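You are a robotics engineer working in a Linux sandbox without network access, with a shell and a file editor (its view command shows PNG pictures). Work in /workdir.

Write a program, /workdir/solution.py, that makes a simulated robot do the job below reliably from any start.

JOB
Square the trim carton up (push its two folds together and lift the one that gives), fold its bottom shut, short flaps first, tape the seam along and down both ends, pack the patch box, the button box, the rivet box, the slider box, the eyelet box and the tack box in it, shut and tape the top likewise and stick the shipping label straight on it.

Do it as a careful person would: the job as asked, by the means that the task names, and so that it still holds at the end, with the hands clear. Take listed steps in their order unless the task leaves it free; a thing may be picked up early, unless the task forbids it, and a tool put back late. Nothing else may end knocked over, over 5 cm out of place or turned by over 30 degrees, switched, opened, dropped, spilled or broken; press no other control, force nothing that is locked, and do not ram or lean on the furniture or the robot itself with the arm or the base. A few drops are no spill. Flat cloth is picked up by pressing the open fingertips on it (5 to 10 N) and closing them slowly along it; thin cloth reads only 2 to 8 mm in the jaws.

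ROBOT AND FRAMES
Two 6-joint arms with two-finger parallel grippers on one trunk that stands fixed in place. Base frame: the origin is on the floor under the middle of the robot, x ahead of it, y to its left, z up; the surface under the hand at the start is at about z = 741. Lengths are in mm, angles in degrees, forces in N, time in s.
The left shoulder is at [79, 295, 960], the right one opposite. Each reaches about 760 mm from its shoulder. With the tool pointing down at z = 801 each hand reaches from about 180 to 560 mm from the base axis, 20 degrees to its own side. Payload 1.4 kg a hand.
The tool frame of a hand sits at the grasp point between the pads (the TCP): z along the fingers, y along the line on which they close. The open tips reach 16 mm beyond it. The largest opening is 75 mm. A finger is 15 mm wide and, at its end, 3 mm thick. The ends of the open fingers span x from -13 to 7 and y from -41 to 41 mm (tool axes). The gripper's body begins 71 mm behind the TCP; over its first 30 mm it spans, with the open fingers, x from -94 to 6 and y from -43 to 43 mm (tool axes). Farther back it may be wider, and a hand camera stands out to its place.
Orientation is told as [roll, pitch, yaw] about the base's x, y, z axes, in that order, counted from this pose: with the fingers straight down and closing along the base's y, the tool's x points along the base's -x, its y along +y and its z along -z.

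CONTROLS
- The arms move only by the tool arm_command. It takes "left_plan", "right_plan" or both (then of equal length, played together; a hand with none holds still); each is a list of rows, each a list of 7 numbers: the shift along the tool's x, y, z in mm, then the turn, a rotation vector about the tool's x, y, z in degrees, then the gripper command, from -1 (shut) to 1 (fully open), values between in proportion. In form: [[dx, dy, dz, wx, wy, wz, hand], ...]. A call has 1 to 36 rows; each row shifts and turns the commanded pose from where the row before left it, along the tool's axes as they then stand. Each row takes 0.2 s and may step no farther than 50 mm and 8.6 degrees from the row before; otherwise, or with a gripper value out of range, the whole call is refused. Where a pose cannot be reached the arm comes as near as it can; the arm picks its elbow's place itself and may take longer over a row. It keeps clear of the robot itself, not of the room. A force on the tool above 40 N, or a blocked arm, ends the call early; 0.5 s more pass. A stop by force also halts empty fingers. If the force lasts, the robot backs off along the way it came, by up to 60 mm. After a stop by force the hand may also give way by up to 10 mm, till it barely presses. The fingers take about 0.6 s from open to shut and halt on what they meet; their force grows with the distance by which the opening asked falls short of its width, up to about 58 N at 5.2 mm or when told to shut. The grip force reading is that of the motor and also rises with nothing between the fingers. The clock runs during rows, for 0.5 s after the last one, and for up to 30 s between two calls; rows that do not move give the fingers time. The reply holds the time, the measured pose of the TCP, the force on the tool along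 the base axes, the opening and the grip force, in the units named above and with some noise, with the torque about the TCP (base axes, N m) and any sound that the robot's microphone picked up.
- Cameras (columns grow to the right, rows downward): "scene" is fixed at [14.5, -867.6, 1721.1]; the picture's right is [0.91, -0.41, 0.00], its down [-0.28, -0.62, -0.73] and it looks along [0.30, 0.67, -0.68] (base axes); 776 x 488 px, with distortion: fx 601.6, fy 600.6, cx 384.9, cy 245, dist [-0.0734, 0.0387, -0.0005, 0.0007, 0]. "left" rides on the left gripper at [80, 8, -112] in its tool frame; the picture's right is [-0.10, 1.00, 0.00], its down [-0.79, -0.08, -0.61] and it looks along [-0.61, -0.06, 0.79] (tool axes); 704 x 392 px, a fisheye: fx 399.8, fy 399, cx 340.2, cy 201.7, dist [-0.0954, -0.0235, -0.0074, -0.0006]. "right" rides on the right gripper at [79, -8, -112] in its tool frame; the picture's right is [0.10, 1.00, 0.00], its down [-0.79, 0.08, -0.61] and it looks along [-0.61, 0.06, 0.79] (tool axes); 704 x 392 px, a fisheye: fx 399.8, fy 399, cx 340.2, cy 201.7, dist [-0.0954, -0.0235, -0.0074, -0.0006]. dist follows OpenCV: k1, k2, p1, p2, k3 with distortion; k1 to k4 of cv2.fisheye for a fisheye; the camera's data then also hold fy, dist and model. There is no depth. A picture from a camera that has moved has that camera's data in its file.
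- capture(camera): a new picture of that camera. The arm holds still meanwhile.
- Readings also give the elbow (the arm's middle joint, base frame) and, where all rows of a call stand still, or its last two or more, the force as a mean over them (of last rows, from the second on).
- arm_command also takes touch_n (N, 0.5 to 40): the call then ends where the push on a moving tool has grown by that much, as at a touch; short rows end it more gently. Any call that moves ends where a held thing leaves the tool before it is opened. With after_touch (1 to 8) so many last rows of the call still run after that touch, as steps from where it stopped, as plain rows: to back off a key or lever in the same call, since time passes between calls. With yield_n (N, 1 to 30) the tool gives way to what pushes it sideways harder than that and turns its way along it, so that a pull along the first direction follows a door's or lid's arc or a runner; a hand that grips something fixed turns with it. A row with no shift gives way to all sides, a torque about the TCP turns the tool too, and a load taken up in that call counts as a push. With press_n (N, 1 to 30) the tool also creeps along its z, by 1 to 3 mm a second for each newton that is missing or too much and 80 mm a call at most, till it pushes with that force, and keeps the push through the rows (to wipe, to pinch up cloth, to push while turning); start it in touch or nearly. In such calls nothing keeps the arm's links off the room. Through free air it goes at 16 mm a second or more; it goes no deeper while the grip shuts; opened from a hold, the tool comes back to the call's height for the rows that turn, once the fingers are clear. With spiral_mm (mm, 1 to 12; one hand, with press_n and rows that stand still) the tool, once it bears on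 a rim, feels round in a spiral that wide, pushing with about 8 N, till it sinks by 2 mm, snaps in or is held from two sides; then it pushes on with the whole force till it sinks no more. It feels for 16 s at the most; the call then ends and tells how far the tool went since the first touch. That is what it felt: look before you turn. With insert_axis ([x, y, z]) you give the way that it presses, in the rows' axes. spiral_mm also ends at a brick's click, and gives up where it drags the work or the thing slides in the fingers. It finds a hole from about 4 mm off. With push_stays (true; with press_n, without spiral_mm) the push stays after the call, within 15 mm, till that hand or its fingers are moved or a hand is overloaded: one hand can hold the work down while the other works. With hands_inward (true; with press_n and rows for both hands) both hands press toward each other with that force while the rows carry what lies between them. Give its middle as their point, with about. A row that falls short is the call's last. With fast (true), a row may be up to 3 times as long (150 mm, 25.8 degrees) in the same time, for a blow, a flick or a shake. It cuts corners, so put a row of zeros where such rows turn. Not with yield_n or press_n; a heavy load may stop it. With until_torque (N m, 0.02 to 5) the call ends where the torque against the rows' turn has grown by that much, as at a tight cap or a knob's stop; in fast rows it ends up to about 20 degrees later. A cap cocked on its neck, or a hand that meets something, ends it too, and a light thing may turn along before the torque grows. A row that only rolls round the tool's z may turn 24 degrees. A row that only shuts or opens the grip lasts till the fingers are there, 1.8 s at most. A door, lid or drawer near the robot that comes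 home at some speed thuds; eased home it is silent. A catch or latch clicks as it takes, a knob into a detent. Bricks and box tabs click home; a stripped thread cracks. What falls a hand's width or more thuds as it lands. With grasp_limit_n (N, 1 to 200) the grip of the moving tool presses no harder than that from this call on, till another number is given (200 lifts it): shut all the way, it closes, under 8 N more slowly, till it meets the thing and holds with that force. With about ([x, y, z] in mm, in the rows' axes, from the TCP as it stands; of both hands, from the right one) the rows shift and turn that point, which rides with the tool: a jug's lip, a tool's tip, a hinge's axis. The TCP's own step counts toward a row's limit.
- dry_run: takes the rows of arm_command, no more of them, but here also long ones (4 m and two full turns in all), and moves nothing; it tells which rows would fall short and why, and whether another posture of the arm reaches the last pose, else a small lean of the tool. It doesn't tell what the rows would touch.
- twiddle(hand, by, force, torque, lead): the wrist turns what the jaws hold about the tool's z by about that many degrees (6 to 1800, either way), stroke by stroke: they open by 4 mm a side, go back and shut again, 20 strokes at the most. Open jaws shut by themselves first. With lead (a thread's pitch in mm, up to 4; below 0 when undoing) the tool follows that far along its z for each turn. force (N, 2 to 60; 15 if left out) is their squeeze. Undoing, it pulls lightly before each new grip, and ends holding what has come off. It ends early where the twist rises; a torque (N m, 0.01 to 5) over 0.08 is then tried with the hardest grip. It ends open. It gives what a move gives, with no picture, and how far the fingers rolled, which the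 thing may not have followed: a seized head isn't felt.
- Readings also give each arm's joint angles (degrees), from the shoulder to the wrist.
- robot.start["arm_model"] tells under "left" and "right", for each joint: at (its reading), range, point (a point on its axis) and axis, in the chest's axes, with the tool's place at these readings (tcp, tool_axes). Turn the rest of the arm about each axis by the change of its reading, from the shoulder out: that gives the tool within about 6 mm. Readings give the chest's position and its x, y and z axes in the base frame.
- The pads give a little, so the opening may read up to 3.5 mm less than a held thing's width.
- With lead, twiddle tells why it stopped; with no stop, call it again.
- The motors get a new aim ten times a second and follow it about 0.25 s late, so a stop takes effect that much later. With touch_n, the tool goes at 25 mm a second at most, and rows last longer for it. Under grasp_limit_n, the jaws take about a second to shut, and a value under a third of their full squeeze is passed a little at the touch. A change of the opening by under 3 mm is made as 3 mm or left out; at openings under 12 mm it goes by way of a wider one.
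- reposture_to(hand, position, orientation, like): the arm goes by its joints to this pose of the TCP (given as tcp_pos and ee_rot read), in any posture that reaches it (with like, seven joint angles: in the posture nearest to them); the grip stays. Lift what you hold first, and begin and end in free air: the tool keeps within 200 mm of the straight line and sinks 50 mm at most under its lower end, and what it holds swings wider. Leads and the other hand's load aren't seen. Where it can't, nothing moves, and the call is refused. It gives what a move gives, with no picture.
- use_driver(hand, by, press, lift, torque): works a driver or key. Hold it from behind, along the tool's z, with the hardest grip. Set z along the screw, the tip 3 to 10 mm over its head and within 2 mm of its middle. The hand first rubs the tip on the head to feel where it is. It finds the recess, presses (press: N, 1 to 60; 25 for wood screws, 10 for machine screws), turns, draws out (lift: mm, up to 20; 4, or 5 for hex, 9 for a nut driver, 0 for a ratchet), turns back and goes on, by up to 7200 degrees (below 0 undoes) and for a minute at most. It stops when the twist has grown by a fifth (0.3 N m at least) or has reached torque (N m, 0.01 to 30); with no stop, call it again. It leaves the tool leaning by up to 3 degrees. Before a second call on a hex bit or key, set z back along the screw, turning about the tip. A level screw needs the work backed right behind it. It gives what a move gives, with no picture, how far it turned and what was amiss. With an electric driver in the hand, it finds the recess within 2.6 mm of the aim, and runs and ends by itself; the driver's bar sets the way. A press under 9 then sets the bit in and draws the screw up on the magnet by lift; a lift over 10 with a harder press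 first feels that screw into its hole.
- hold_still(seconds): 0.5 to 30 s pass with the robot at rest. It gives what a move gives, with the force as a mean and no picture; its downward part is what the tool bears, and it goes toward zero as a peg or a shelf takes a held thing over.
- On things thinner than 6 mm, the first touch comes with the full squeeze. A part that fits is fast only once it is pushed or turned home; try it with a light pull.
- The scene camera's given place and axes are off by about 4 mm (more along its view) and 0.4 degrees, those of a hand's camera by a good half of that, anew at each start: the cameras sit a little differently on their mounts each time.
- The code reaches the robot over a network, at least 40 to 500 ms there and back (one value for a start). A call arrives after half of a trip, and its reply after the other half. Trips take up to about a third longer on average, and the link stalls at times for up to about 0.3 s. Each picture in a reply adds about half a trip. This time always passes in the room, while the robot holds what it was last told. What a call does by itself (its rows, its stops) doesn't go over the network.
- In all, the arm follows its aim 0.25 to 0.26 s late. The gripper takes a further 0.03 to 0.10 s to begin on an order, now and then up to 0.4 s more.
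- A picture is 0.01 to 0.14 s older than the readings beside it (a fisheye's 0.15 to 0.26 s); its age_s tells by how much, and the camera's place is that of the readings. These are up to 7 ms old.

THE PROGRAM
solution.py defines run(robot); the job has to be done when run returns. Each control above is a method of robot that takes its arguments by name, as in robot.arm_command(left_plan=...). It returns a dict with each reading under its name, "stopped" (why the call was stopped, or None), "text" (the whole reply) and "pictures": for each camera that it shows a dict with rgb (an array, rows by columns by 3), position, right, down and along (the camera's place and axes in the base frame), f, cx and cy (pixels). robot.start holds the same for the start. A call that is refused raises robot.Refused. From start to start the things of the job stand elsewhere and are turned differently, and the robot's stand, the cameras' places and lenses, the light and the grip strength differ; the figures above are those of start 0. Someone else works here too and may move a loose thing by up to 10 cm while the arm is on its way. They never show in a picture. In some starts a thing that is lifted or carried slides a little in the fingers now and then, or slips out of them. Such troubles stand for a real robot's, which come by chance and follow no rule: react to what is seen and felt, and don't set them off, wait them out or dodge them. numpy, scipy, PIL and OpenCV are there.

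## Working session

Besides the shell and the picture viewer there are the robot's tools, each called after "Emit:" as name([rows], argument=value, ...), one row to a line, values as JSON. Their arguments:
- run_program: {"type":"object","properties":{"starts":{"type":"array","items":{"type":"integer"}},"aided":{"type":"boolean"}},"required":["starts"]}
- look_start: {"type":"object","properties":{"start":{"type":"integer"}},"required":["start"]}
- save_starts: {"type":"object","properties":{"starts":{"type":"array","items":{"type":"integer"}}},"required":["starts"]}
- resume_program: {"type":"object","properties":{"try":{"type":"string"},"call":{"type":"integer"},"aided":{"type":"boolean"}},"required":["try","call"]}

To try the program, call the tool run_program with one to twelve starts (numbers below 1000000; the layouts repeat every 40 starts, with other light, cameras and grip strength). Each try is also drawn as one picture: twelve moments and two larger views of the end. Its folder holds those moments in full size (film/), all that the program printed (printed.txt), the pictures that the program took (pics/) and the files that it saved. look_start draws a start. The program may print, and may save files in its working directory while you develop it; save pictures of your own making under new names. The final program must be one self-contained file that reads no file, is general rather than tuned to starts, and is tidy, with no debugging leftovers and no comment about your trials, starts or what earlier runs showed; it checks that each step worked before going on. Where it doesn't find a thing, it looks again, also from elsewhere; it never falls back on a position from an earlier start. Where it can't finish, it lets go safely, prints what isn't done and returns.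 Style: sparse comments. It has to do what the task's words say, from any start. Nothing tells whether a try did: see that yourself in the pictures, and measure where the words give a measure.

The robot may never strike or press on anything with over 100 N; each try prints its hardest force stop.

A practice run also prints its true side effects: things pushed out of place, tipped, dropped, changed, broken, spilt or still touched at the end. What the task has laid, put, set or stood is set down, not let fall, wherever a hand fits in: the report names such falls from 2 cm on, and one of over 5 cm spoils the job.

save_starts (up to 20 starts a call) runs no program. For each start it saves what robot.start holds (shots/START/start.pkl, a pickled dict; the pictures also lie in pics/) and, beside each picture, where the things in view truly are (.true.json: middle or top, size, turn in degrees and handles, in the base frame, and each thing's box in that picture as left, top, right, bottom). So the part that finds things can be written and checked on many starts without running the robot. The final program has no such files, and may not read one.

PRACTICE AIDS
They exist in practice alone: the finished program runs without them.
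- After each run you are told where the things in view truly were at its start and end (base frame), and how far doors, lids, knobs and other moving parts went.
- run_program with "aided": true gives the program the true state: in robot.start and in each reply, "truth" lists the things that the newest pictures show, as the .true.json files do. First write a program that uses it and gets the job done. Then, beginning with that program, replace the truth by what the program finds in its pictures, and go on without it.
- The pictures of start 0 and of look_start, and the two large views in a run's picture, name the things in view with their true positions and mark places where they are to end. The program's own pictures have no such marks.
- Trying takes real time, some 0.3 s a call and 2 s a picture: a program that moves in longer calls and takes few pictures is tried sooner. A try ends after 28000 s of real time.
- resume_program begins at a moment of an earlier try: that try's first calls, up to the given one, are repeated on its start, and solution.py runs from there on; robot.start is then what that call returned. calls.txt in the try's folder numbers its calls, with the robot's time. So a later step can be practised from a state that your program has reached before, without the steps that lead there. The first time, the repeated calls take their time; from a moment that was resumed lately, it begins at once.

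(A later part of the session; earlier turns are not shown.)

View /workdir/tmp/m.png

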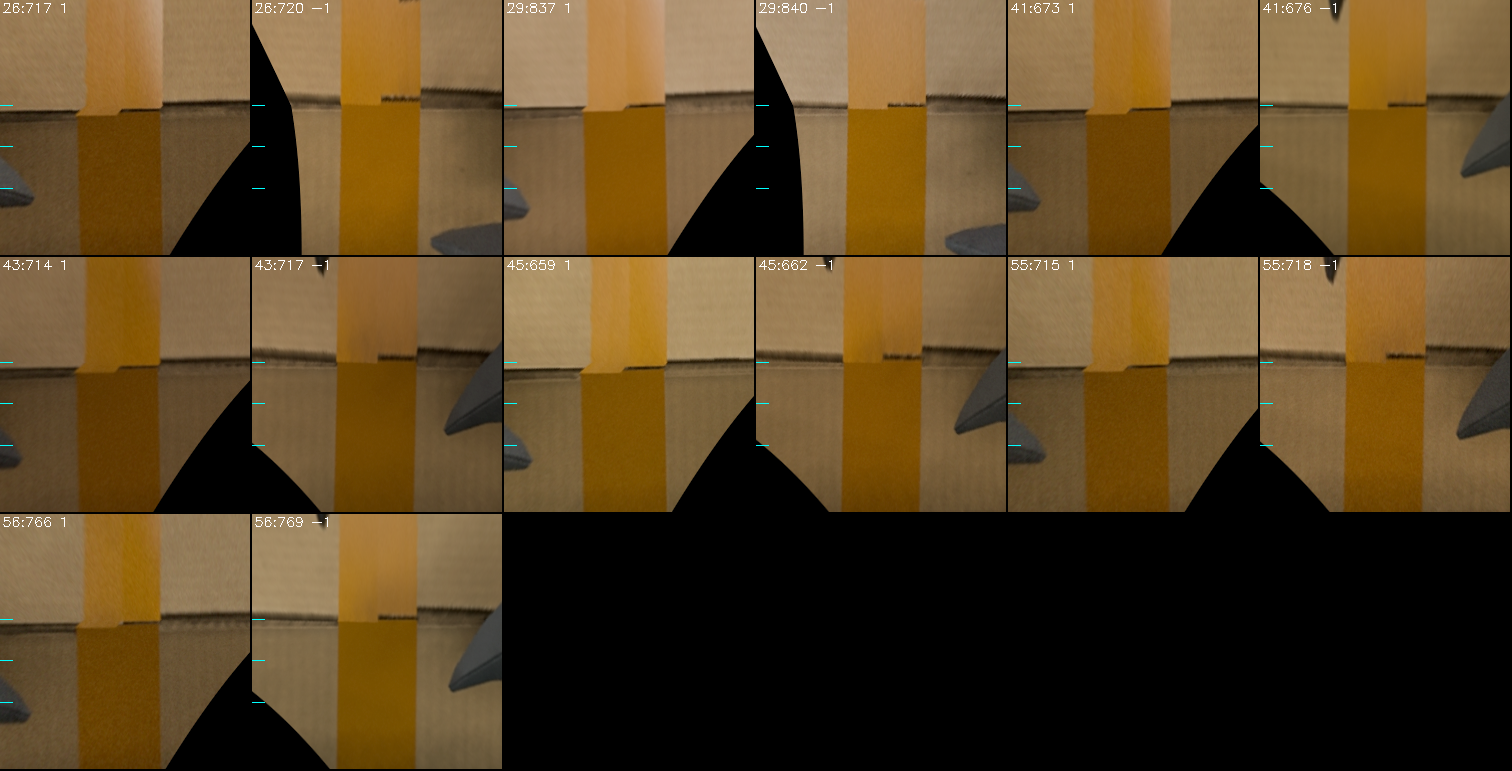

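```bash
cd /workdir/tmp && export OMP_NUM_THREADS=1 && cat > e1.py <<'E'
from ed import *
sub('src/e_grips.py','''        self.roller, self.trim, self.cut = held[0] + held[1] @ ROLLER, np.zeros(3), False
''','''        self.roller, self.top, self.trim, self.cut = held[0] + held[1] @ ROLLER, carton.top(), np.zeros(3), False
''')
sub('src/e_grips.py','at = self.carton.top() + seam * along + EZ * up + self.trim','at = self.top + seam * along + EZ * up + self.trim')
sub('src/e_grips.py','''    def along(self):
        return (self.arms.point("right", self.roller) - self.carton.top()) @ self.carton.seam
''','''    def place(self):
        """How far the roller has got along the seam, across it and up."""
        return (self.arms.point("right", self.roller) - self.top) @ self.carton.R
''')
sub('src/e_grips.py','''        carton = self.carton
        for row in rows:''','''        for row in rows:''')
sub('src/e_grips.py','''            miss = carton.top() + carton.seam * row[0] + EZ * row[1] - self.arms.point("right", self.roller)
            self.trim += 0.6 * (carton.across * (miss @ carton.across) + EZ * miss[2] * level)
''','''            _, across, up = self.place()
            self.trim -= 0.6 * (self.carton.across * across + EZ * (up - row[1]) * level)
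''')
sub('src/g_tape.py','''where tilting the gun back cuts the tape."""''','''where tilting the gun back cuts the tape; tells whether it ran in one piece."""''')
sub('src/g_tape.py','''        plan.roll((-155, -49, -3), (-138, -49, -3, 2), (-136, -49, -3, 5), level=True)
        plan.roll((-136, -39, -3, 5, 1), (-136, -27, -3, 5, 1), (-136, -12, -2, 5, 1), (-136, -6, -1, 1.5, 1), (-135, 10, 1, 1, 0))
''','''        plan.roll((-155, -49, -3), (-138, -49, -3, 2), (-136, -49, -3, 5), (-136, -39, -3, 5, 1), level=True)
        plan.cut = False
        plan.roll((-136, -28, -3, 5, 1), level=True)
        plan.roll((-136, -14, -2, 5, 1), (-136, -6, -1, 1.5, 1), (-135, 10, 1, 1, 0))
''')
sub('src/g_tape.py','plan.along() > 11','plan.place()[0] > 11')
sub('src/g_tape.py','''(65, 12, 24, 1, -7), (92, 12, 33, 1, -6), (108, 12, 40, 0, -5), (124, 10, 47, 0, -2))
''','''(65, 12, 24, 1, -7), (92, 12, 33, 1, -6))
        plan.top[2] += np.clip(plan.place()[2] - 8, 0, 12)
        plan.roll((108, 12, 40, 0, -5), (124, 10, 47, 0, -2))
''')
sub('src/g_tape.py','''        plan.roll((134, -35, 51, -6, -2), (134, -46, 47, -6, -2))
        plan.cut = False
''','''        plan.roll((134, -35, 51, -6, -2))
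        whole = not plan.cut
        plan.roll((134, -46, 47, -6, -2))
        plan.cut = False
''')
sub('src/g_tape.py','''(160, 120, 15))], step=15)
''','''(160, 120, 15))], step=15)
        return whole
''')
sub('src/g_tape.py','''    def end_is_taped(self, s):
        """Looks at the end wall on a hand's side."""''','''    def bare_share(self, s):
        """Looks how much tape is missing down the end wall on a hand's side."""''')
sub('src/g_tape.py','''                return not bare_end(view, carton, out)
        return True
''','''                return bare_end(view, carton, out)
        return 0
''')
between('src/g_tape.py','            self.settle(*self.taping_place(), *((13',None,'''            self.settle(*self.taping_place(), *((13, 2.5) if self.strips else (22, 4)))
            rest = self.gun
            self.take_gun(-1, 160)
            plan, self.strips = Taping(self.arms, self.carton, self.gun_held), self.strips + 1
            self.hold_flaps(plan)
            self.taped = self.run_tape(plan) or self.strips > 2
            self.put_gun(rest, 160)
        is_shut = self.watch().flaps[[0, 2]].min() >= 80
        self.taped = self.taped and is_shut and all(self.bare_share(s) <= (self.strips > 2) / 2 for s in SIDES)
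        if not self.taped:
            raise Failed("the tape does not hold along the seam and down both ends")
        self.carton.flaps[[0, 2]], self.loose = 90, ()

''')
sub('src/d_see.py','''"""Whether the middle of an end wall is seen to lack tape,''','''"""The share of an end wall's middle that is seen to lack tape,''')
sub('src/d_see.py','''< 0.1)[seen].any()''','''< 0.1)[seen].sum() / max(1, seen.sum())''')
sub('src/f_job.py','''        self.handled, self.loose, self.work_edge = None, (), 300
        self.lost_over_carton = self.taped = self.tape_tried = self.label_tried = False''','''        self.handled, self.loose, self.work_edge, self.strips = None, (), 300, 0
        self.lost_over_carton = self.taped = self.label_tried = False''')
sub('src/f_job.py','self.loose, self.taped, self.tape_tried = (1, 3), False, False','self.loose, self.taped, self.strips = (1, 3), False, 0')
E
python3 e1.py; cd ..; grep -n "tape_tried\|end_is_taped\|bare_end" src/*.py stubs.py devlib.py; cat allmock.sh report.sh; time ./allmock.sh "22 14 20 21 28 11 8 13"; ./report.sh "22 14 20 21 28 11 8 13" 5
```

```text
src/d_see.py:264:def bare_end(view, carton, out):
src/g_tape.py:136:                note("bare %s" % bare_end(view, carton, out))
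src/g_tape.py:137:                return bare_end(view, carton, out)
stubs.py:30:def bare_end(*a): return False
#!/bin/bash
# allmock.sh "starts"
for s in $1; do echo $s; done | xargs -P 2 -I{} sh -c 'V=1 DRY=1 S={} OMP_NUM_THREADS=1 OPENBLAS_NUM_THREADS=1 python3 mk.py t1.py > tmp/mock_{}.txt 2>&1'
#!/bin/bash
for s in $1; do f=tmp/mock_$s.txt; echo "-- $s: $(grep -E 'mock ok|Failed|Error' $f | tail -1 | sed 's/, [0-9]* s.*//') $(grep -E ', in [a-z_]+$' $f | sed 's/.*in //' | tail -n +4 | tr '\n' '>') sh$(grep -c ' shift ' $f) $(grep 'flat carton' $f | tail -1 | sed 's/.*to //') $(grep '^!' $f | sed -E 's/[^ ]*(load-carton|arm-carton7|cam-carton5)[^ ]*//g' | grep -E "=(-[0-9]+|[0-${2:-3}])( |$)" | grep -v -E "${3:-zzz}" | head -3 | cut -c2-50 | tr '\n' ' ')"; done
-- 22: mock ok  sh3 370,-20,747 0 room 17,-36  #351 l:finger-fixed0=8 l:cam-fixed0=4  #352 l:cam-fixed0=4  #353 l:cam-fixed0=4 
-- 14: Failed: the patch box cannot be reached note>carry_out>pack> sh12 400,-65,747 5 room 22,0 
-- 20: mock ok  sh4 400,-95,747 0 room 22,0  #373 l:finger-boxes0=-3 
-- 21: mock ok  sh6 400,-95,747 0 room 22,0  #88 l:finger-boxes4=-4 
-- 28: mock ok  sh4 355,-110,747 0 room 22,0 
-- 11: mock ok  sh3 340,-110,747 0 room 22,-12  #625 guard:finger/finger=2 
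-- 8: mock ok  sh5 340,-110,747 0 room 22,-12  #652 guard:finger/finger=2 
-- 13: mock ok  sh5 370,-95,747 0 room 22,0  #101 l:body-boxes0=0  #354 l:finger-boxes0=-2 
real	2m23.140s
user	4m37.286s
sys	0m0.690s
```

```bash
cd /workdir && grep -E "shift|nudge|flat carton|== [019] |found table" -A0 tmp/mock_14.txt | cut -c1-140; grep -A10 "found table" tmp/mock_14.txt | cut -c1-60; cd tmp; python3 - <<'E'
from st import *
job=jobat('090_start14',30); print(job.table.near, job.table.left, I(job.gun[0]))
E
```

```text
#30 found table 178 467 -873
--
== 0 look the table over: call 30, t=43 (real 1)
#30 shift button box left (1, -1, 0, 0) from [408. 261.] to [490. 380.]
--
#44 shift rivet box left (1, -1, 0, 0) from [432. 160.] to [310. 420.]
--
#58 shift eyelet box left (1, 1, 35, 0) from [572. -55.] to [290. 320.]
--
#71 shift patch box left (1, -1, 15, 0) from [576. 189.] to [570. 400.]
--
#84 flat carton from 336,-171,747 12 room -57,0 to 400,-65,747 5 room 22,0
--
#97 flat carton from 400,-65,747 5 room 22,0 to 400,-65,747 5 room 22,0
== 1 make room for the carton: call 97, t=138 (real 14)
#97 flat carton from 400,-65,747 5 room 22,0 to 400,-65,747 5 room 22,0
--
#340 shift patch box left (1, -1, 15, 0) from [570. 400.] to [590. 360.]
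--
#355 shift patch box left (1, -1, 15, 0) from [590. 360.] to [570. 400.]
--
#369 shift patch box left (1, -1, 15, 0) from [570. 400.] to [590. 360.]
--
#383 shift patch box left (1, -1, 15, 0) from [590. 360.] to [570. 400.]
--
#397 shift patch box left (1, -1, 15, 0) from [570. 400.] to [590. 360.]
--
#411 shift patch box left (1, -1, 15, 0) from [590. 360.] to [570. 400.]
--
#425 shift patch box left (1, -1, 15, 0) from [570. 400.] to [590. 360.]
--
#439 shift patch box left (1, -1, 15, 0) from [590. 360.] to [570. 400.]
#30 found table 178 467 -873
     carton C 336,-171,747 yaw 12 up 0,-100,0 sh 2 fl 0,0,0,
     gun 405,-671,769 -5
     label 450,-465,815 180 e 0,0,0 0.0 tilt 0
     patch box 576,189,759 171 h36 e 0,0,1 0.0 tilt 0
     button box 408,261,758 136 h34 e 0,0,1 0.0 tilt 0
     rivet box 432,160,756 122 h30 e 0,0,1 0.0 tilt 0
     slider box 387,357,756 -134 h30 e 0,0,1 0.0 tilt 0
     eyelet box 572,-55,755 -44 h28 e 0,0,0 0.0 tilt 1
     tack box 575,283,755 133 h28 e 0,0,1 0.0 tilt 0
== 0 look the table over: call 30, t=43 (real 1)
178.0 462.0 346,-655,769
```

```bash
cd /workdir/tmp && export OMP_NUM_THREADS=1 && cat > e1.py <<'E'
from ed import *
sub('src/f_job.py','''            room, pitch = self.squaring_room(carton, *without)
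            return room + pitch / 5 - abs(carton.yaw) / 2 - abs(carton.centre[0] - 400) / 20 - abs(carton.centre[1] + 100) / 30
''','''            (room, pitch), (x, y, _) = self.squaring_room(carton, *without), carton.centre
            return room + pitch / 5 - abs(carton.yaw) / 2 - abs(x - 400) / 20 - max((y + 100) / 10, (-100 - y) / 30)
''')
sub('src/h_boxes.py','''        self.settle((392, 35), -15, 16, 5)
''','''        self.settle((392, 35), -15, 16, 5)
        self.work_edge = 240
''')
E
python3 e1.py; cd ..; time ./allmock.sh "$(seq 0 29)"; ./report.sh "$(seq 0 29)" 0 | cut -c1-150
```

```text
-- 0: mock ok  sh5 400,-110,747 0 room 22,0 
-- 1: mock ok  sh5 370,-110,747 0 room 22,0 
-- 2: mock ok  sh3 385,-110,747 0 room 22,0 
-- 3: mock ok  sh5 400,-110,747 0 room 22,0  #331 l:finger-boxes0=-3 
-- 4: mock ok  sh6 400,-110,747 0 room 22,0 
-- 5: mock ok  sh3 400,-95,747 0 room 22,0 
-- 6: mock ok  sh5 385,-110,747 0 room 22,0 
-- 7: mock ok  sh6 370,-110,747 0 room 22,0 
-- 8: mock ok  sh5 340,-110,747 0 room 22,-12 
-- 9: mock ok  sh5 385,-110,747 0 room 22,0 
-- 10: mock ok  sh4 385,-110,747 0 room 22,0 
-- 11: mock ok  sh3 340,-110,747 0 room 22,-12 
-- 12: mock ok  sh7 355,-110,747 0 room 22,0 
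-- 13: mock ok  sh5 370,-110,747 0 room 22,0  #354 l:finger-boxes0=-2 
-- 14: mock ok  sh5 340,-110,747 0 room 22,-12 
-- 15: mock ok  sh6 400,-110,747 0 room 22,0 
-- 16: mock ok  sh5 340,-110,747 0 room 22,0 
-- 17: mock ok  sh5 400,-110,747 0 room 22,0 
-- 18: mock ok  sh3 355,-110,747 0 room 22,0 
-- 19: mock ok  sh5 400,-110,747 0 room 22,0 
-- 20: mock ok  sh4 400,-110,747 0 room 22,0  #373 l:finger-boxes0=-3 
-- 21: mock ok  sh6 400,-110,747 0 room 22,0  #88 l:finger-boxes4=-4 
-- 22: mock ok  sh3 370,-20,747 0 room 17,-36 
-- 23: mock ok  sh4 400,-110,747 0 room 22,0 
-- 24: mock ok  sh6 355,-110,747 0 room 22,0 
-- 25: mock ok  sh2 385,-95,747 0 room 22,0 
-- 26: mock ok  sh6 400,-110,747 0 room 22,0 
-- 27: mock ok  sh7 385,-110,747 0 room 22,0 
-- 28: mock ok  sh4 355,-110,747 0 room 22,0 
-- 29: mock ok  sh5 400,-110,747 0 room 22,0 
real	8m33.931s
user	16m44.399s
sys	0m2.568s
```

```bash
cd /workdir && NOMOCK=1 python3 mk.py t1.py && cat t1.py
```

```text
def run(robot):
    job = mkjob(robot)
    if play(job, 0): inspect(job)
```

Emit:
run_program(starts=[20,21,22,48,51,54,57,62,66,69], aided=true)

```text
start 20: the program ran to its end; ended at 1735 s after 889 calls; force stops 0; side effects: none; picture: runs/096_start20/film.png
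truly, at the start (base frame, mm): trim carton middle [484.0, 25.0, 743.0], turned -105.0 degrees; patch box middle [600.0, 406.0, 758.0], turned -180.0 degrees; trim carton inside top [441.0, 37.0, 829.0], turned -105.0 degrees; button box middle [335.0, 288.0, 757.0], turned 57.0 degrees; rivet box middle [458.0, 455.0, 755.0], turned 175.0 degrees; slider box middle [722.0, 297.0, 755.0], turned -174.0 degrees; eyelet box middle [452.0, 304.0, 754.0], turned 16.0 degrees; tack box middle [591.0, 280.0, 754.0], turned 67.0 degrees; shipping label middle [609.0, -307.0, 815.0], turned -81.0 degrees; trim carton back bottom flap middle [349.0, -114.0, 753.0], turned to 0.0 degrees (shut 90.0, open 0.0); trim carton right bottom flap middle [343.0, -149.0, 746.0], turned to -0.0 degrees (shut 90.0, open 0.0); trim carton front bottom flap middle [394.0, 50.0, 743.0], turned to 0.0 degrees (shut 90.0, open 0.0); trim carton left bottom flap middle [407.0, 83.0, 750.0], turned to 0.0 degrees (shut 90.0, open 0.0); trim carton back wall middle [439.0, -139.0, 753.0], turned to 178.0 degrees (shut 90.0, open 0.0); trim carton right wall middle [430.0, -173.0, 746.0], turned to 2.0 degrees (shut 90.0, open 0.0); trim carton left wall middle [494.0, 59.0, 750.0], turned to 2.0 degrees (shut 90.0, open 0.0)
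truly, at the end (base frame, mm): trim carton middle [508.0, -15.0, 793.0], turned -103.0 degrees; shipping label middle [377.0, 11.0, 846.0], turned -11.0 degrees; trim carton right top flap middle [404.0, -76.0, 836.0], turned to 95.7 degrees (shut 90.0, open 0.0); trim carton back top flap middle [380.0, 7.0, 844.0], turned to 90.3 degrees (shut 90.0, open 0.0); trim carton right wall middle [396.0, -118.0, 793.0], turned to 87.7 degrees (shut 90.0, open 0.0); trim carton left top flap middle [442.0, 77.0, 836.0], turned to 95.2 degrees (shut 90.0, open 0.0); trim carton back wall middle [338.0, 17.0, 793.0], turned to 92.3 degrees (shut 90.0, open 0.0); trim carton front top flap middle [466.0, -6.0, 844.0], turned to 90.3 degrees (shut 90.0, open 0.0); trim carton left wall middle [450.0, 120.0, 793.0], turned to 87.7 degrees (shut 90.0, open 0.0)
truly, parts that move: trim carton back bottom flap turns from 90 (shut) to 0 (open) degrees: 0 at the start, 0 to 90.5 on the way, 90 at the end; trim carton right bottom flap turns from 90 (shut) to 0 (open) degrees: -0 at the start, -0 to 159.8 on the way, 91.3 at the end; trim carton front bottom flap turns from 90 (shut) to 0 (open) degrees: 0 at the start, -0.6 to 90.5 on the way, 90 at the end; trim carton left bottom flap turns from 90 (shut) to 0 (open) degrees: 0 at the start, 0 to 168.5 on the way, 94.7 at the end; trim carton back wall turns from 90 (shut) to 0 (open) degrees: 178 at the start, 45 to 178 on the way, 92.3 at the end; trim carton right wall turns from 90 (shut) to 0 (open) degrees: 2 at the start, 2 to 135 on the way, 87.7 at the end; trim carton left wall turns from 90 (shut) to 0 (open) degrees: 2 at the start, 2 to 135 on the way, 87.7 at the end; trim carton back top flap turns from 90 (shut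) to 0 (open) degrees: 0 at the start, -1.7 to 90.4 on the way, 90.3 at the end

start 21: the program ran to its end; ended at 1725 s after 907 calls; force stops 0; side effects: none; picture: runs/096_start21/film.png
truly, at the start (base frame, mm): trim carton middle [407.0, -54.0, 743.0], turned -78.0 degrees; patch box middle [707.0, 342.0, 758.0], turned 56.0 degrees; trim carton inside top [363.0, -63.0, 829.0], turned -78.0 degrees; button box middle [399.0, 181.0, 757.0], turned -58.0 degrees; rivet box middle [512.0, 215.0, 755.0], turned -110.0 degrees; slider box middle [602.0, 207.0, 755.0], turned -64.0 degrees; eyelet box middle [695.0, -37.0, 754.0], turned 0.0 degrees; tack box middle [362.0, 320.0, 754.0], turned 60.0 degrees; shipping label middle [588.0, -416.0, 815.0], turned -83.0 degrees; trim carton back bottom flap middle [350.0, -239.0, 753.0], turned to 0.0 degrees (shut 90.0, open 0.0); trim carton back wall middle [442.0, -220.0, 753.0], turned to 178.0 degrees (shut 90.0, open 0.0); red tape gun middle [579.0, -584.0, 769.0], turned -6.0 degrees; trim carton back top flap middle [534.0, -201.0, 753.0], turned to 0.0 degrees (shut 90.0, open 0.0); label feeder middle [649.0, -409.0, 777.0], turned -83.0 degrees
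truly, at the end (base frame, mm): trim carton middle [505.0, -15.0, 793.0], turned -104.0 degrees; shipping label middle [375.0, 18.0, 846.0], turned -14.0 degrees; trim carton right top flap middle [400.0, -73.0, 835.0], turned to 96.4 degrees (shut 90.0, open 0.0); trim carton back top flap middle [377.0, 10.0, 844.0], turned to 90.3 degrees (shut 90.0, open 0.0); trim carton left top flap middle [441.0, 79.0, 838.0], turned to 93.1 degrees (shut 90.0, open 0.0); trim carton right wall middle [391.0, -115.0, 793.0], turned to 87.7 degrees (shut 90.0, open 0.0); trim carton back wall middle [335.0, 21.0, 793.0], turned to 92.3 degrees (shut 90.0, open 0.0); trim carton left wall middle [449.0, 121.0, 793.0], turned to 87.7 degrees (shut 90.0, open 0.0); trim carton front top flap middle [463.0, -4.0, 844.0], turned to 90.2 degrees (shut 90.0, open 0.0); trim carton front bottom flap middle [463.0, -4.0, 743.0], turned to 90.0 degrees (shut 90.0, open 0.0)
truly, parts that move: trim carton back bottom flap turns from 90 (shut) to 0 (open) degrees: 0 at the start, -0.1 to 90.5 on the way, 90 at the end; trim carton back wall turns from 90 (shut) to 0 (open) degrees: 178 at the start, 45 to 178 on the way, 92.3 at the end; trim carton back top flap turns from 90 (shut) to 0 (open) degrees: 0 at the start, -1.1 to 90.5 on the way, 90.3 at the end; trim carton left bottom flap turns from 90 (shut) to 0 (open) degrees: 0 at the start, 0 to 161.8 on the way, 89.9 at the end; trim carton front bottom flap turns from 90 (shut) to 0 (open) degrees: 0 at the start, -1.5 to 90.4 on the way, 90 at the end; trim carton left wall turns from 90 (shut) to 0 (open) degrees: 2 at the start, 2 to 135 on the way, 87.7 at the end; trim carton left top flap turns from 90 (shut) to 0 (open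) degrees: 0 at the start, 0 to 161.1 on the way, 93.1 at the end; trim carton front top flap turns from 90 (shut) to 0 (open) degrees: 0 at the start, -0.1 to 90.4 on the way, 90.2 at the end

start 22: the program ran to its end; ended at 1811 s after 864 calls; force stops 0; side effects: none; picture: runs/096_start22/film.png
truly, at the start (base frame, mm): trim carton middle [351.0, 40.0, 743.0], turned -108.0 degrees; patch box middle [509.0, 376.0, 758.0], turned -151.0 degrees; trim carton inside top [309.0, 54.0, 829.0], turned -108.0 degrees; button box middle [219.0, 426.0, 757.0], turned -101.0 degrees; rivet box middle [273.0, 282.0, 755.0], turned -153.0 degrees; slider box middle [375.0, 470.0, 755.0], turned 63.0 degrees; eyelet box middle [475.0, 259.0, 754.0], turned -130.0 degrees; tack box middle [391.0, 335.0, 754.0], turned -129.0 degrees; shipping label middle [442.0, -306.0, 815.0], turned -90.0 degrees; trim carton back bottom flap middle [210.0, -93.0, 753.0], turned to 0.0 degrees (shut 90.0, open 0.0); trim carton front bottom flap middle [262.0, 69.0, 743.0], turned to 0.0 degrees (shut 90.0, open 0.0); trim carton back wall middle [299.0, -122.0, 753.0], turned to 178.0 degrees (shut 90.0, open 0.0); trim carton left bottom flap middle [276.0, 101.0, 750.0], turned to 0.0 degrees (shut 90.0, open 0.0); trim carton left wall middle [362.0, 74.0, 750.0], turned to 2.0 degrees (shut 90.0, open 0.0); trim carton right bottom flap middle [203.0, -128.0, 746.0], turned to -0.0 degrees (shut 90.0, open 0.0); trim carton right wall middle [288.0, -155.0, 746.0], turned to 2.0 degrees (shut 90.0, open 0.0)
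truly, at the end (base frame, mm): trim carton middle [505.0, -19.0, 793.0], turned -104.0 degrees; shipping label middle [379.0, 15.0, 846.0], turned -5.0 degrees; trim carton right top flap middle [400.0, -77.0, 836.0], turned to 95.2 degrees (shut 90.0, open 0.0); trim carton back top flap middle [377.0, 7.0, 844.0], turned to 90.2 degrees (shut 90.0, open 0.0); trim carton right wall middle [391.0, -119.0, 793.0], turned to 87.7 degrees (shut 90.0, open 0.0); trim carton left top flap middle [441.0, 76.0, 837.0], turned to 93.8 degrees (shut 90.0, open 0.0); trim carton back wall middle [336.0, 18.0, 793.0], turned to 92.3 degrees (shut 90.0, open 0.0); trim carton front top flap middle [464.0, -8.0, 844.0], turned to 90.0 degrees (shut 90.0, open 0.0); trim carton left wall middle [450.0, 118.0, 793.0], turned to 87.7 degrees (shut 90.0, open 0.0); label feeder middle [503.0, -306.0, 777.0], turned -90.0 degrees
truly, parts that move: trim carton back bottom flap turns from 90 (shut) to 0 (open) degrees: 0 at the start, 0 to 90.5 on the way, 90 at the end; trim carton front bottom flap turns from 90 (shut) to 0 (open) degrees: 0 at the start, -0.9 to 90.5 on the way, 90 at the end; trim carton back wall turns from 90 (shut) to 0 (open) degrees: 178 at the start, 45 to 178 on the way, 92.3 at the end; trim carton left bottom flap turns from 90 (shut) to 0 (open) degrees: 0 at the start, 0 to 170.5 on the way, 95.6 at the end; trim carton left wall turns from 90 (shut) to 0 (open) degrees: 2 at the start, 2 to 135 on the way, 87.7 at the end; trim carton right bottom flap turns from 90 (shut) to 0 (open) degrees: -0 at the start, -0 to 160.5 on the way, 93.3 at the end; trim carton right wall turns from 90 (shut) to 0 (open) degrees: 2 at the start, 2 to 135 on the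 way, 87.7 at the end; trim carton back top flap turns from 90 (shut) to 0 (open) degrees: 0 at the start, -1.2 to 90.4 on the way, 90.2 at the end

start 48: the program ran to its end; ended at 866 s after 392 calls; force stops 0; side effects: none; picture: runs/096_start48/film.png
truly, at the start (base frame, mm): trim carton middle [328.0, -55.0, 743.0], turned -86.0 degrees; patch box middle [538.0, 180.0, 758.0], turned -111.0 degrees; trim carton inside top [284.0, -58.0, 829.0], turned -86.0 degrees; button box middle [229.0, 138.0, 758.0], turned 151.0 degrees; rivet box middle [507.0, 343.0, 755.0], turned -122.0 degrees; slider box middle [345.0, 192.0, 755.0], turned 60.0 degrees; eyelet box middle [276.0, 301.0, 754.0], turned -40.0 degrees; tack box middle [565.0, -18.0, 755.0], turned 16.0 degrees; shipping label middle [450.0, -415.0, 815.0], turned -90.0 degrees; trim carton back wall middle [339.0, -224.0, 753.0], turned to 178.0 degrees (shut 90.0, open 0.0); trim carton left wall middle [326.0, -20.0, 750.0], turned to 2.0 degrees (shut 90.0, open 0.0); trim carton front bottom flap middle [235.0, -61.0, 743.0], turned to 0.0 degrees (shut 90.0, open 0.0); trim carton back bottom flap middle [245.0, -230.0, 753.0], turned to 0.0 degrees (shut 90.0, open 0.0); trim carton left bottom flap middle [237.0, -25.0, 750.0], turned to 0.0 degrees (shut 90.0, open 0.0); trim carton front top flap middle [422.0, -49.0, 743.0], turned to 0.0 degrees (shut 90.0, open 0.0); trim carton right wall middle [341.0, -260.0, 746.0], turned to 2.0 degrees (shut 90.0, open 0.0)
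truly, at the end (base frame, mm): trim carton middle [474.0, 13.0, 793.0], turned -105.0 degrees; patch box middle [305.0, 450.0, 758.0], turned -50.0 degrees; button box middle [386.0, 480.0, 757.0], turned 0.0 degrees; rivet box middle [507.0, 343.0, 755.0], turned -122.0 degrees; slider box middle [411.0, 382.0, 755.0], turned 91.0 degrees; eyelet box middle [276.0, 301.0, 754.0], turned -40.0 degrees; tack box middle [484.0, 466.0, 754.0], turned -60.0 degrees; shipping label middle [450.0, -415.0, 815.0], turned -90.0 degrees; trim carton right top flap middle [358.0, -86.0, 883.0], turned to -0.0 degrees (shut 90.0, open 0.0); trim carton back top flap middle [305.0, 51.0, 887.0], turned to 0.3 degrees (shut 90.0, open 0.0); trim carton left top flap middle [420.0, 149.0, 883.0], turned to 1.2 degrees (shut 90.0, open 0.0); trim carton right wall middle [358.0, -86.0, 793.0], turned to 87.7 degrees (shut 90.0, open 0.0); trim carton back wall middle [305.0, 51.0, 793.0], turned to 92.3 degrees (shut 90.0, open 0.0); trim carton front top flap middle [474.0, 13.0, 887.0], turned to 0.9 degrees (shut 90.0, open 0.0); trim carton left wall middle [420.0, 150.0, 793.0], turned to 87.7 degrees (shut 90.0, open 0.0); trim carton right bottom flap middle [368.0, -44.0, 750.0], turned to 94.8 degrees (shut 90.0, open 0.0)
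truly, parts that move: trim carton back wall turns from 90 (shut) to 0 (open) degrees: 178 at the start, 45 to 178 on the way, 92.3 at the end; trim carton left wall turns from 90 (shut) to 0 (open) degrees: 2 at the start, 2 to 135 on the way, 87.7 at the end; trim carton front bottom flap turns from 90 (shut) to 0 (open) degrees: 0 at the start, -2 to 90.4 on the way, 90.2 at the end; trim carton back bottom flap turns from 90 (shut) to 0 (open) degrees: 0 at the start, -2 to 90.5 on the way, 90.4 at the end; trim carton left bottom flap turns from 90 (shut) to 0 (open) degrees: 0 at the start, 0 to 160.5 on the way, 91.1 at the end; trim carton front top flap turns from 90 (shut) to 0 (open) degrees: 0 at the start, 0 to 3.1 on the way, 0.9 at the end; trim carton right wall turns from 90 (shut) to 0 (open) degrees: 2 at the start, 2 to 135 on the way, 87.7 at the end; trim carton left top flap turns from 90 (shut) to 0 (open) degrees: 0 at the start, 0 to 1.9 on the way, 1.2 at the end

start 51: the program ran to its end; ended at 1322 s after 695 calls; force stops 0; side effects: none; picture: runs/096_start51/film.png
truly, at the start (base frame, mm): trim carton middle [402.0, -32.0, 743.0], turned -105.0 degrees; patch box middle [488.0, 307.0, 758.0], turned -25.0 degrees; trim carton inside top [359.0, -20.0, 829.0], turned -105.0 degrees; button box middle [503.0, 174.0, 757.0], turned 166.0 degrees; rivet box middle [293.0, 221.0, 755.0], turned 5.0 degrees; slider box middle [390.0, 196.0, 755.0], turned 25.0 degrees; eyelet box middle [403.0, 330.0, 754.0], turned 102.0 degrees; tack box middle [289.0, 366.0, 754.0], turned 159.0 degrees; shipping label middle [449.0, -405.0, 815.0], turned -88.0 degrees; trim carton front bottom flap middle [312.0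, -7.0, 743.0], turned to 0.0 degrees (shut 90.0, open 0.0); trim carton left bottom flap middle [324.0, 25.0, 750.0], turned to 0.0 degrees (shut 90.0, open 0.0); trim carton back bottom flap middle [268.0, -172.0, 753.0], turned to 0.0 degrees (shut 90.0, open 0.0); trim carton left wall middle [411.0, 2.0, 750.0], turned to 2.0 degrees (shut 90.0, open 0.0); trim carton back wall middle [358.0, -196.0, 753.0], turned to 178.0 degrees (shut 90.0, open 0.0); trim carton left top flap middle [498.0, -21.0, 750.0], turned to 0.0 degrees (shut 90.0, open 0.0); trim carton front top flap middle [493.0, -56.0, 743.0], turned to 0.0 degrees (shut 90.0, open 0.0)
truly, at the end (base frame, mm): trim carton middle [504.0, -17.0, 793.0], turned -104.0 degrees; shipping label middle [375.0, 14.0, 846.0], turned -13.0 degrees; trim carton right top flap middle [398.0, -75.0, 835.0], turned to 96.6 degrees (shut 90.0, open 0.0); trim carton back top flap middle [376.0, 9.0, 844.0], turned to 90.3 degrees (shut 90.0, open 0.0); trim carton left top flap middle [440.0, 77.0, 837.0], turned to 93.9 degrees (shut 90.0, open 0.0); trim carton right wall middle [389.0, -117.0, 793.0], turned to 87.7 degrees (shut 90.0, open 0.0); trim carton back wall middle [334.0, 19.0, 793.0], turned to 92.3 degrees (shut 90.0, open 0.0); trim carton front top flap middle [462.0, -6.0, 844.0], turned to 90.3 degrees (shut 90.0, open 0.0); trim carton left wall middle [449.0, 120.0, 793.0], turned to 87.7 degrees (shut 90.0, open 0.0); trim carton front bottom flap middle [462.0, -6.0, 743.0], turned to 90.0 degrees (shut 90.0, open 0.0)
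truly, parts that move: trim carton front bottom flap turns from 90 (shut) to 0 (open) degrees: 0 at the start, -1.3 to 90.4 on the way, 90 at the end; trim carton left bottom flap turns from 90 (shut) to 0 (open) degrees: 0 at the start, 0 to 163.4 on the way, 92.1 at the end; trim carton back bottom flap turns from 90 (shut) to 0 (open) degrees: 0 at the start, 0 to 90.4 on the way, 90 at the end; trim carton left wall turns from 90 (shut) to 0 (open) degrees: 2 at the start, 2 to 135 on the way, 87.7 at the end; trim carton back wall turns from 90 (shut) to 0 (open) degrees: 178 at the start, 45 to 178 on the way, 92.3 at the end; trim carton left top flap turns from 90 (shut) to 0 (open) degrees: 0 at the start, 0 to 162.4 on the way, 93.9 at the end; trim carton front top flap turns from 90 (shut) to 0 (open) degrees: 0 at the start, 0 to 90.4 on the way, 90.3 at the end; trim carton back top flap turns from 90 (shut) to 0 (open) degrees: 0 at the start, -1.4 to 90.5 on the way, 90.3 at the end

start 54: the program ran to its end; ended at 1506 s after 700 calls; force stops 0; side effects: none; picture: runs/096_start54/film.png
truly, at the start (base frame, mm): trim carton middle [318.0, -86.0, 743.0], turned -78.0 degrees; patch box middle [576.0, 189.0, 758.0], turned 171.0 degrees; trim carton inside top [274.0, -95.0, 829.0], turned -78.0 degrees; button box middle [408.0, 261.0, 757.0], turned 136.0 degrees; rivet box middle [432.0, 160.0, 755.0], turned 122.0 degrees; slider box middle [387.0, 357.0, 755.0], turned -134.0 degrees; eyelet box middle [572.0, -55.0, 755.0], turned -44.0 degrees; tack box middle [575.0, 283.0, 754.0], turned 133.0 degrees; shipping label middle [450.0, -465.0, 815.0], turned -90.0 degrees; trim carton left wall middle [311.0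, -52.0, 750.0], turned to 2.0 degrees (shut 90.0, open 0.0); trim carton left bottom flap middle [223.0, -70.0, 750.0], turned to 0.0 degrees (shut 90.0, open 0.0); trim carton front bottom flap middle [226.0, -105.0, 743.0], turned to 0.0 degrees (shut 90.0, open 0.0); trim carton left top flap middle [399.0, -33.0, 750.0], turned to 0.0 degrees (shut 90.0, open 0.0); trim carton front top flap middle [410.0, -67.0, 743.0], turned to 0.0 degrees (shut 90.0, open 0.0); trim carton back wall middle [353.0, -252.0, 753.0], turned to 178.0 degrees (shut 90.0, open 0.0); trim carton back bottom flap middle [261.0, -271.0, 753.0], turned to 0.0 degrees (shut 90.0, open 0.0)
truly, at the end (base frame, mm): trim carton middle [502.0, -21.0, 793.0], turned -107.0 degrees; shipping label middle [377.0, 18.0, 846.0], turned -16.0 degrees; trim carton back top flap middle [375.0, 10.0, 844.0], turned to 90.3 degrees (shut 90.0, open 0.0); trim carton right top flap middle [394.0, -75.0, 836.0], turned to 96.1 degrees (shut 90.0, open 0.0); trim carton left top flap middle [442.0, 76.0, 837.0], turned to 94.7 degrees (shut 90.0, open 0.0); trim carton back wall middle [334.0, 22.0, 793.0], turned to 92.3 degrees (shut 90.0, open 0.0); trim carton right wall middle [383.0, -116.0, 793.0], turned to 87.7 degrees (shut 90.0, open 0.0); trim carton front top flap middle [461.0, -9.0, 844.0], turned to 90.3 degrees (shut 90.0, open 0.0); trim carton left wall middle [453.0, 117.0, 793.0], turned to 87.7 degrees (shut 90.0, open 0.0); trim carton front bottom flap middle [461.0, -9.0, 743.0], turned to 90.0 degrees (shut 90.0, open 0.0)
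truly, parts that move: trim carton left wall turns from 90 (shut) to 0 (open) degrees: 2 at the start, 2 to 135 on the way, 87.7 at the end; trim carton left bottom flap turns from 90 (shut) to 0 (open) degrees: 0 at the start, 0 to 158.6 on the way, 89.7 at the end; trim carton front bottom flap turns from 90 (shut) to 0 (open) degrees: 0 at the start, -0.8 to 90.4 on the way, 90 at the end; trim carton left top flap turns from 90 (shut) to 0 (open) degrees: 0 at the start, 0 to 161.9 on the way, 94.7 at the end; trim carton front top flap turns from 90 (shut) to 0 (open) degrees: 0 at the start, 0 to 90.4 on the way, 90.3 at the end; trim carton back wall turns from 90 (shut) to 0 (open) degrees: 178 at the start, 45 to 178 on the way, 92.3 at the end; trim carton back bottom flap turns from 90 (shut) to 0 (open) degrees: 0 at the start, -1.9 to 90.5 on the way, 90 at the end; trim carton back top flap turns from 90 (shut) to 0 (open) degrees: 0 at the start, -0.6 to 90.4 on the way, 90.3 at the end

start 57: the program ran to its end; ended at 1575 s after 733 calls; force stops 0; side effects: none; picture: runs/096_start57/film.png
truly, at the start (base frame, mm): trim carton middle [509.0, -104.0, 743.0], turned -123.0 degrees; patch box middle [380.0, 255.0, 758.0], turned -159.0 degrees; trim carton inside top [471.0, -80.0, 829.0], turned -123.0 degrees; button box middle [561.0, 365.0, 757.0], turned -151.0 degrees; rivet box middle [478.0, 339.0, 755.0], turned -78.0 degrees; slider box middle [577.0, 179.0, 755.0], turned 23.0 degrees; eyelet box middle [429.0, 156.0, 754.0], turned 123.0 degrees; tack box middle [681.0, 181.0, 754.0], turned -18.0 degrees; shipping label middle [671.0, -459.0, 815.0], turned -118.0 degrees; trim carton back bottom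 flap middle [338.0, -196.0, 753.0], turned to 0.0 degrees (shut 90.0, open 0.0); trim carton right bottom flap middle [322.0, -227.0, 746.0], turned to -0.0 degrees (shut 90.0, open 0.0); trim carton front bottom flap middle [430.0, -53.0, 743.0], turned to 0.0 degrees (shut 90.0, open 0.0); trim carton left bottom flap middle [452.0, -26.0, 750.0], turned to 0.0 degrees (shut 90.0, open 0.0); trim carton back wall middle [416.0, -247.0, 753.0], turned to 178.0 degrees (shut 90.0, open 0.0); trim carton left wall middle [528.0, -75.0, 750.0], turned to 2.0 degrees (shut 90.0, open 0.0); trim carton back top flap middle [495.0, -298.0, 753.0], turned to 0.0 degrees (shut 90.0, open 0.0)
truly, at the end (base frame, mm): trim carton middle [503.0, -16.0, 793.0], turned -104.0 degrees; shipping label middle [375.0, 16.0, 846.0], turned -14.0 degrees; trim carton right top flap middle [397.0, -74.0, 836.0], turned to 95.8 degrees (shut 90.0, open 0.0); trim carton back top flap middle [375.0, 9.0, 844.0], turned to 90.3 degrees (shut 90.0, open 0.0); trim carton left top flap middle [439.0, 78.0, 836.0], turned to 96.1 degrees (shut 90.0, open 0.0); trim carton right wall middle [388.0, -116.0, 793.0], turned to 87.7 degrees (shut 90.0, open 0.0); trim carton back wall middle [333.0, 20.0, 793.0], turned to 92.3 degrees (shut 90.0, open 0.0); trim carton left wall middle [448.0, 120.0, 793.0], turned to 87.7 degrees (shut 90.0, open 0.0); trim carton front top flap middle [461.0, -6.0, 844.0], turned to 90.3 degrees (shut 90.0, open 0.0); trim carton front bottom flap middle [461.0, -6.0, 743.0], turned to 90.0 degrees (shut 90.0, open 0.0)
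truly, parts that move: trim carton back bottom flap turns from 90 (shut) to 0 (open) degrees: 0 at the start, 0 to 90.5 on the way, 90 at the end; trim carton right bottom flap turns from 90 (shut) to 0 (open) degrees: -0 at the start, -0 to 160.8 on the way, 89.7 at the end; trim carton front bottom flap turns from 90 (shut) to 0 (open) degrees: 0 at the start, -0.6 to 90.4 on the way, 90 at the end; trim carton left bottom flap turns from 90 (shut) to 0 (open) degrees: 0 at the start, 0 to 161.9 on the way, 91.5 at the end; trim carton back wall turns from 90 (shut) to 0 (open) degrees: 178 at the start, 45 to 178 on the way, 92.3 at the end; trim carton left wall turns from 90 (shut) to 0 (open) degrees: 2 at the start, 2 to 135 on the way, 87.7 at the end; trim carton back top flap turns from 90 (shut) to 0 (open) degrees: 0 at the start, -0.9 to 90.4 on the way, 90.3 at the end; trim carton front top flap turns from 90 (shut) to 0 (open) degrees: 0 at the start, 0 to 90.4 on the way, 90.3 at the end

start 62: the program ran to its end; ended at 1367 s after 720 calls; force stops 0; side effects: none; picture: runs/096_start62/film.png
truly, at the start (base frame, mm): trim carton middle [351.0, 40.0, 743.0], turned -108.0 degrees; patch box middle [509.0, 376.0, 758.0], turned -151.0 degrees; trim carton inside top [309.0, 54.0, 829.0], turned -108.0 degrees; button box middle [219.0, 426.0, 757.0], turned -101.0 degrees; rivet box middle [273.0, 282.0, 755.0], turned -153.0 degrees; slider box middle [375.0, 470.0, 755.0], turned 63.0 degrees; eyelet box middle [475.0, 259.0, 754.0], turned -130.0 degrees; tack box middle [391.0, 335.0, 754.0], turned -129.0 degrees; shipping label middle [442.0, -306.0, 815.0], turned -90.0 degrees; trim carton front bottom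 flap middle [262.0, 69.0, 743.0], turned to 0.0 degrees (shut 90.0, open 0.0); trim carton left bottom flap middle [276.0, 101.0, 750.0], turned to 0.0 degrees (shut 90.0, open 0.0); trim carton back bottom flap middle [210.0, -93.0, 753.0], turned to 0.0 degrees (shut 90.0, open 0.0); trim carton left wall middle [362.0, 74.0, 750.0], turned to 2.0 degrees (shut 90.0, open 0.0); trim carton back wall middle [299.0, -122.0, 753.0], turned to 178.0 degrees (shut 90.0, open 0.0); trim carton right bottom flap middle [203.0, -128.0, 746.0], turned to -0.0 degrees (shut 90.0, open 0.0); trim carton right wall middle [288.0, -155.0, 746.0], turned to 2.0 degrees (shut 90.0, open 0.0)
truly, at the end (base frame, mm): trim carton middle [508.0, -17.0, 793.0], turned -105.0 degrees; shipping label middle [383.0, 15.0, 846.0], turned -15.0 degrees; trim carton right top flap middle [401.0, -74.0, 836.0], turned to 95.8 degrees (shut 90.0, open 0.0); trim carton back top flap middle [380.0, 10.0, 844.0], turned to 90.3 degrees (shut 90.0, open 0.0); trim carton right wall middle [392.0, -116.0, 793.0], turned to 87.7 degrees (shut 90.0, open 0.0); trim carton left top flap middle [444.0, 78.0, 837.0], turned to 94.7 degrees (shut 90.0, open 0.0); trim carton back wall middle [338.0, 21.0, 793.0], turned to 92.3 degrees (shut 90.0, open 0.0); trim carton front top flap middle [466.0, -6.0, 844.0], turned to 90.3 degrees (shut 90.0, open 0.0); trim carton left wall middle [454.0, 120.0, 793.0], turned to 87.7 degrees (shut 90.0, open 0.0); label feeder middle [503.0, -306.0, 777.0], turned -90.0 degrees
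truly, parts that move: trim carton front bottom flap turns from 90 (shut) to 0 (open) degrees: 0 at the start, -0.8 to 90.5 on the way, 90 at the end; trim carton left bottom flap turns from 90 (shut) to 0 (open) degrees: 0 at the start, 0 to 165.3 on the way, 93.5 at the end; trim carton back bottom flap turns from 90 (shut) to 0 (open) degrees: 0 at the start, 0 to 90.4 on the way, 90 at the end; trim carton left wall turns from 90 (shut) to 0 (open) degrees: 2 at the start, 2 to 135 on the way, 87.7 at the end; trim carton back wall turns from 90 (shut) to 0 (open) degrees: 178 at the start, 45 to 178 on the way, 92.3 at the end; trim carton right bottom flap turns from 90 (shut) to 0 (open) degrees: -0 at the start, -0 to 159.6 on the way, 93.3 at the end; trim carton right wall turns from 90 (shut) to 0 (open) degrees: 2 at the start, 2 to 135 on the way, 87.7 at the end; trim carton back top flap turns from 90 (shut) to 0 (open) degrees: 0 at the start, -1 to 90.4 on the way, 90.3 at the end

start 66: the program ran to its end; ended at 1535 s after 768 calls; force stops 0; side effects: none; picture: runs/096_start66/film.png
truly, at the start (base frame, mm): trim carton middle [329.0, -57.0, 743.0], turned -92.0 degrees; patch box middle [499.0, 194.0, 758.0], turned -75.0 degrees; trim carton inside top [284.0, -55.0, 829.0], turned -92.0 degrees; button box middle [372.0, 200.0, 757.0], turned -105.0 degrees; rivet box middle [266.0, 307.0, 755.0], turned -115.0 degrees; slider box middle [270.0, 142.0, 756.0], turned -19.0 degrees; eyelet box middle [442.0, 280.0, 754.0], turned 96.0 degrees; tack box middle [556.0, -178.0, 755.0], turned -2.0 degrees; shipping label middle [568.0, -332.0, 815.0], turned -114.0 degrees; trim carton left wall middle [330.0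, -22.0, 750.0], turned to 2.0 degrees (shut 90.0, open 0.0); trim carton front bottom flap middle [235.0, -54.0, 743.0], turned to 0.0 degrees (shut 90.0, open 0.0); trim carton left bottom flap middle [240.0, -19.0, 750.0], turned to 0.0 degrees (shut 90.0, open 0.0); trim carton back wall middle [322.0, -227.0, 753.0], turned to 178.0 degrees (shut 90.0, open 0.0); trim carton front top flap middle [423.0, -61.0, 743.0], turned to 0.0 degrees (shut 90.0, open 0.0); trim carton left top flap middle [420.0, -26.0, 750.0], turned to 0.0 degrees (shut 90.0, open 0.0); trim carton back bottom flap middle [228.0, -223.0, 753.0], turned to 0.0 degrees (shut 90.0, open 0.0)
truly, at the end (base frame, mm): trim carton middle [506.0, -18.0, 793.0], turned -105.0 degrees; shipping label middle [377.0, 14.0, 846.0], turned -12.0 degrees; trim carton right top flap middle [400.0, -75.0, 835.0], turned to 96.4 degrees (shut 90.0, open 0.0); trim carton back top flap middle [379.0, 9.0, 844.0], turned to 90.3 degrees (shut 90.0, open 0.0); trim carton left top flap middle [443.0, 77.0, 837.0], turned to 94.2 degrees (shut 90.0, open 0.0); trim carton right wall middle [390.0, -117.0, 793.0], turned to 87.7 degrees (shut 90.0, open 0.0); trim carton back wall middle [337.0, 20.0, 793.0], turned to 92.3 degrees (shut 90.0, open 0.0); trim carton left wall middle [453.0, 119.0, 793.0], turned to 87.7 degrees (shut 90.0, open 0.0); trim carton front top flap middle [465.0, -7.0, 844.0], turned to 90.3 degrees (shut 90.0, open 0.0)
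truly, parts that move: trim carton left wall turns from 90 (shut) to 0 (open) degrees: 2 at the start, 2 to 135 on the way, 87.7 at the end; trim carton front bottom flap turns from 90 (shut) to 0 (open) degrees: 0 at the start, -0.9 to 90.4 on the way, 90 at the end; trim carton left bottom flap turns from 90 (shut) to 0 (open) degrees: 0 at the start, 0 to 161.3 on the way, 89.7 at the end; trim carton back wall turns from 90 (shut) to 0 (open) degrees: 178 at the start, 45 to 178 on the way, 92.3 at the end; trim carton front top flap turns from 90 (shut) to 0 (open) degrees: 0 at the start, 0 to 90.4 on the way, 90.3 at the end; trim carton left top flap turns from 90 (shut) to 0 (open) degrees: 0 at the start, 0 to 161.4 on the way, 94.2 at the end; trim carton back bottom flap turns from 90 (shut) to 0 (open) degrees: 0 at the start, -1.1 to 90.5 on the way, 90 at the end; trim carton back top flap turns from 90 (shut) to 0 (open) degrees: 0 at the start, -0.8 to 90.5 on the way, 90.3 at the end

start 69: the program ran to its end; ended at 1527 s after 702 calls; force stops 0; side effects: none; picture: runs/096_start69/film.png
truly, at the start (base frame, mm): trim carton middle [404.0, -153.0, 743.0], turned -57.0 degrees; patch box middle [639.0, 219.0, 758.0], turned 32.0 degrees; trim carton inside top [366.0, -177.0, 829.0], turned -57.0 degrees; button box middle [277.0, 50.0, 758.0], turned 147.0 degrees; rivet box middle [398.0, 147.0, 755.0], turned -39.0 degrees; slider box middle [400.0, 60.0, 755.0], turned -149.0 degrees; eyelet box middle [616.0, 110.0, 754.0], turned 171.0 degrees; tack box middle [440.0, 312.0, 754.0], turned 123.0 degrees; shipping label middle [643.0, -555.0, 815.0], turned -51.0 degrees; trim carton left bottom flap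 middle [309.0, -172.0, 750.0], turned to 0.0 degrees (shut 90.0, open 0.0); trim carton front bottom flap middle [325.0, -204.0, 743.0], turned to 0.0 degrees (shut 90.0, open 0.0); trim carton left wall middle [385.0, -124.0, 750.0], turned to 2.0 degrees (shut 90.0, open 0.0); trim carton left top flap middle [460.0, -75.0, 750.0], turned to 0.0 degrees (shut 90.0, open 0.0); trim carton front top flap middle [483.0, -102.0, 743.0], turned to 0.0 degrees (shut 90.0, open 0.0); trim carton back bottom flap middle [417.0, -347.0, 753.0], turned to 0.0 degrees (shut 90.0, open 0.0); trim carton back wall middle [496.0, -296.0, 753.0], turned to 178.0 degrees (shut 90.0, open 0.0)
truly, at the end (base frame, mm): trim carton middle [503.0, -18.0, 793.0], turned -104.0 degrees; shipping label middle [369.0, 14.0, 846.0], turned -16.0 degrees; trim carton right top flap middle [397.0, -76.0, 835.0], turned to 96.3 degrees (shut 90.0, open 0.0); trim carton back top flap middle [375.0, 8.0, 844.0], turned to 90.3 degrees (shut 90.0, open 0.0); trim carton left top flap middle [439.0, 76.0, 836.0], turned to 95.0 degrees (shut 90.0, open 0.0); trim carton right wall middle [388.0, -118.0, 793.0], turned to 87.7 degrees (shut 90.0, open 0.0); trim carton back wall middle [333.0, 19.0, 793.0], turned to 92.3 degrees (shut 90.0, open 0.0); trim carton front top flap middle [461.0, -7.0, 844.0], turned to 90.3 degrees (shut 90.0, open 0.0); trim carton left wall middle [448.0, 119.0, 793.0], turned to 87.7 degrees (shut 90.0, open 0.0); trim carton front bottom flap middle [461.0, -7.0, 743.0], turned to 90.0 degrees (shut 90.0, open 0.0)
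truly, parts that move: trim carton left bottom flap turns from 90 (shut) to 0 (open) degrees: 0 at the start, 0 to 163.1 on the way, 92.2 at the end; trim carton front bottom flap turns from 90 (shut) to 0 (open) degrees: 0 at the start, -1.1 to 90.4 on the way, 90 at the end; trim carton left wall turns from 90 (shut) to 0 (open) degrees: 2 at the start, 2 to 135 on the way, 87.7 at the end; trim carton left top flap turns from 90 (shut) to 0 (open) degrees: 0 at the start, 0 to 161.9 on the way, 95 at the end; trim carton front top flap turns from 90 (shut) to 0 (open) degrees: 0 at the start, 0 to 90.4 on the way, 90.3 at the end; trim carton back bottom flap turns from 90 (shut) to 0 (open) degrees: 0 at the start, 0 to 90.5 on the way, 90 at the end; trim carton back wall turns from 90 (shut) to 0 (open) degrees: 178 at the start, 45 to 178 on the way, 92.3 at the end; trim carton back top flap turns from 90 (shut) to 0 (open) degrees: 0 at the start, -2.3 to 90.5 on the way, 90.3 at the end
```

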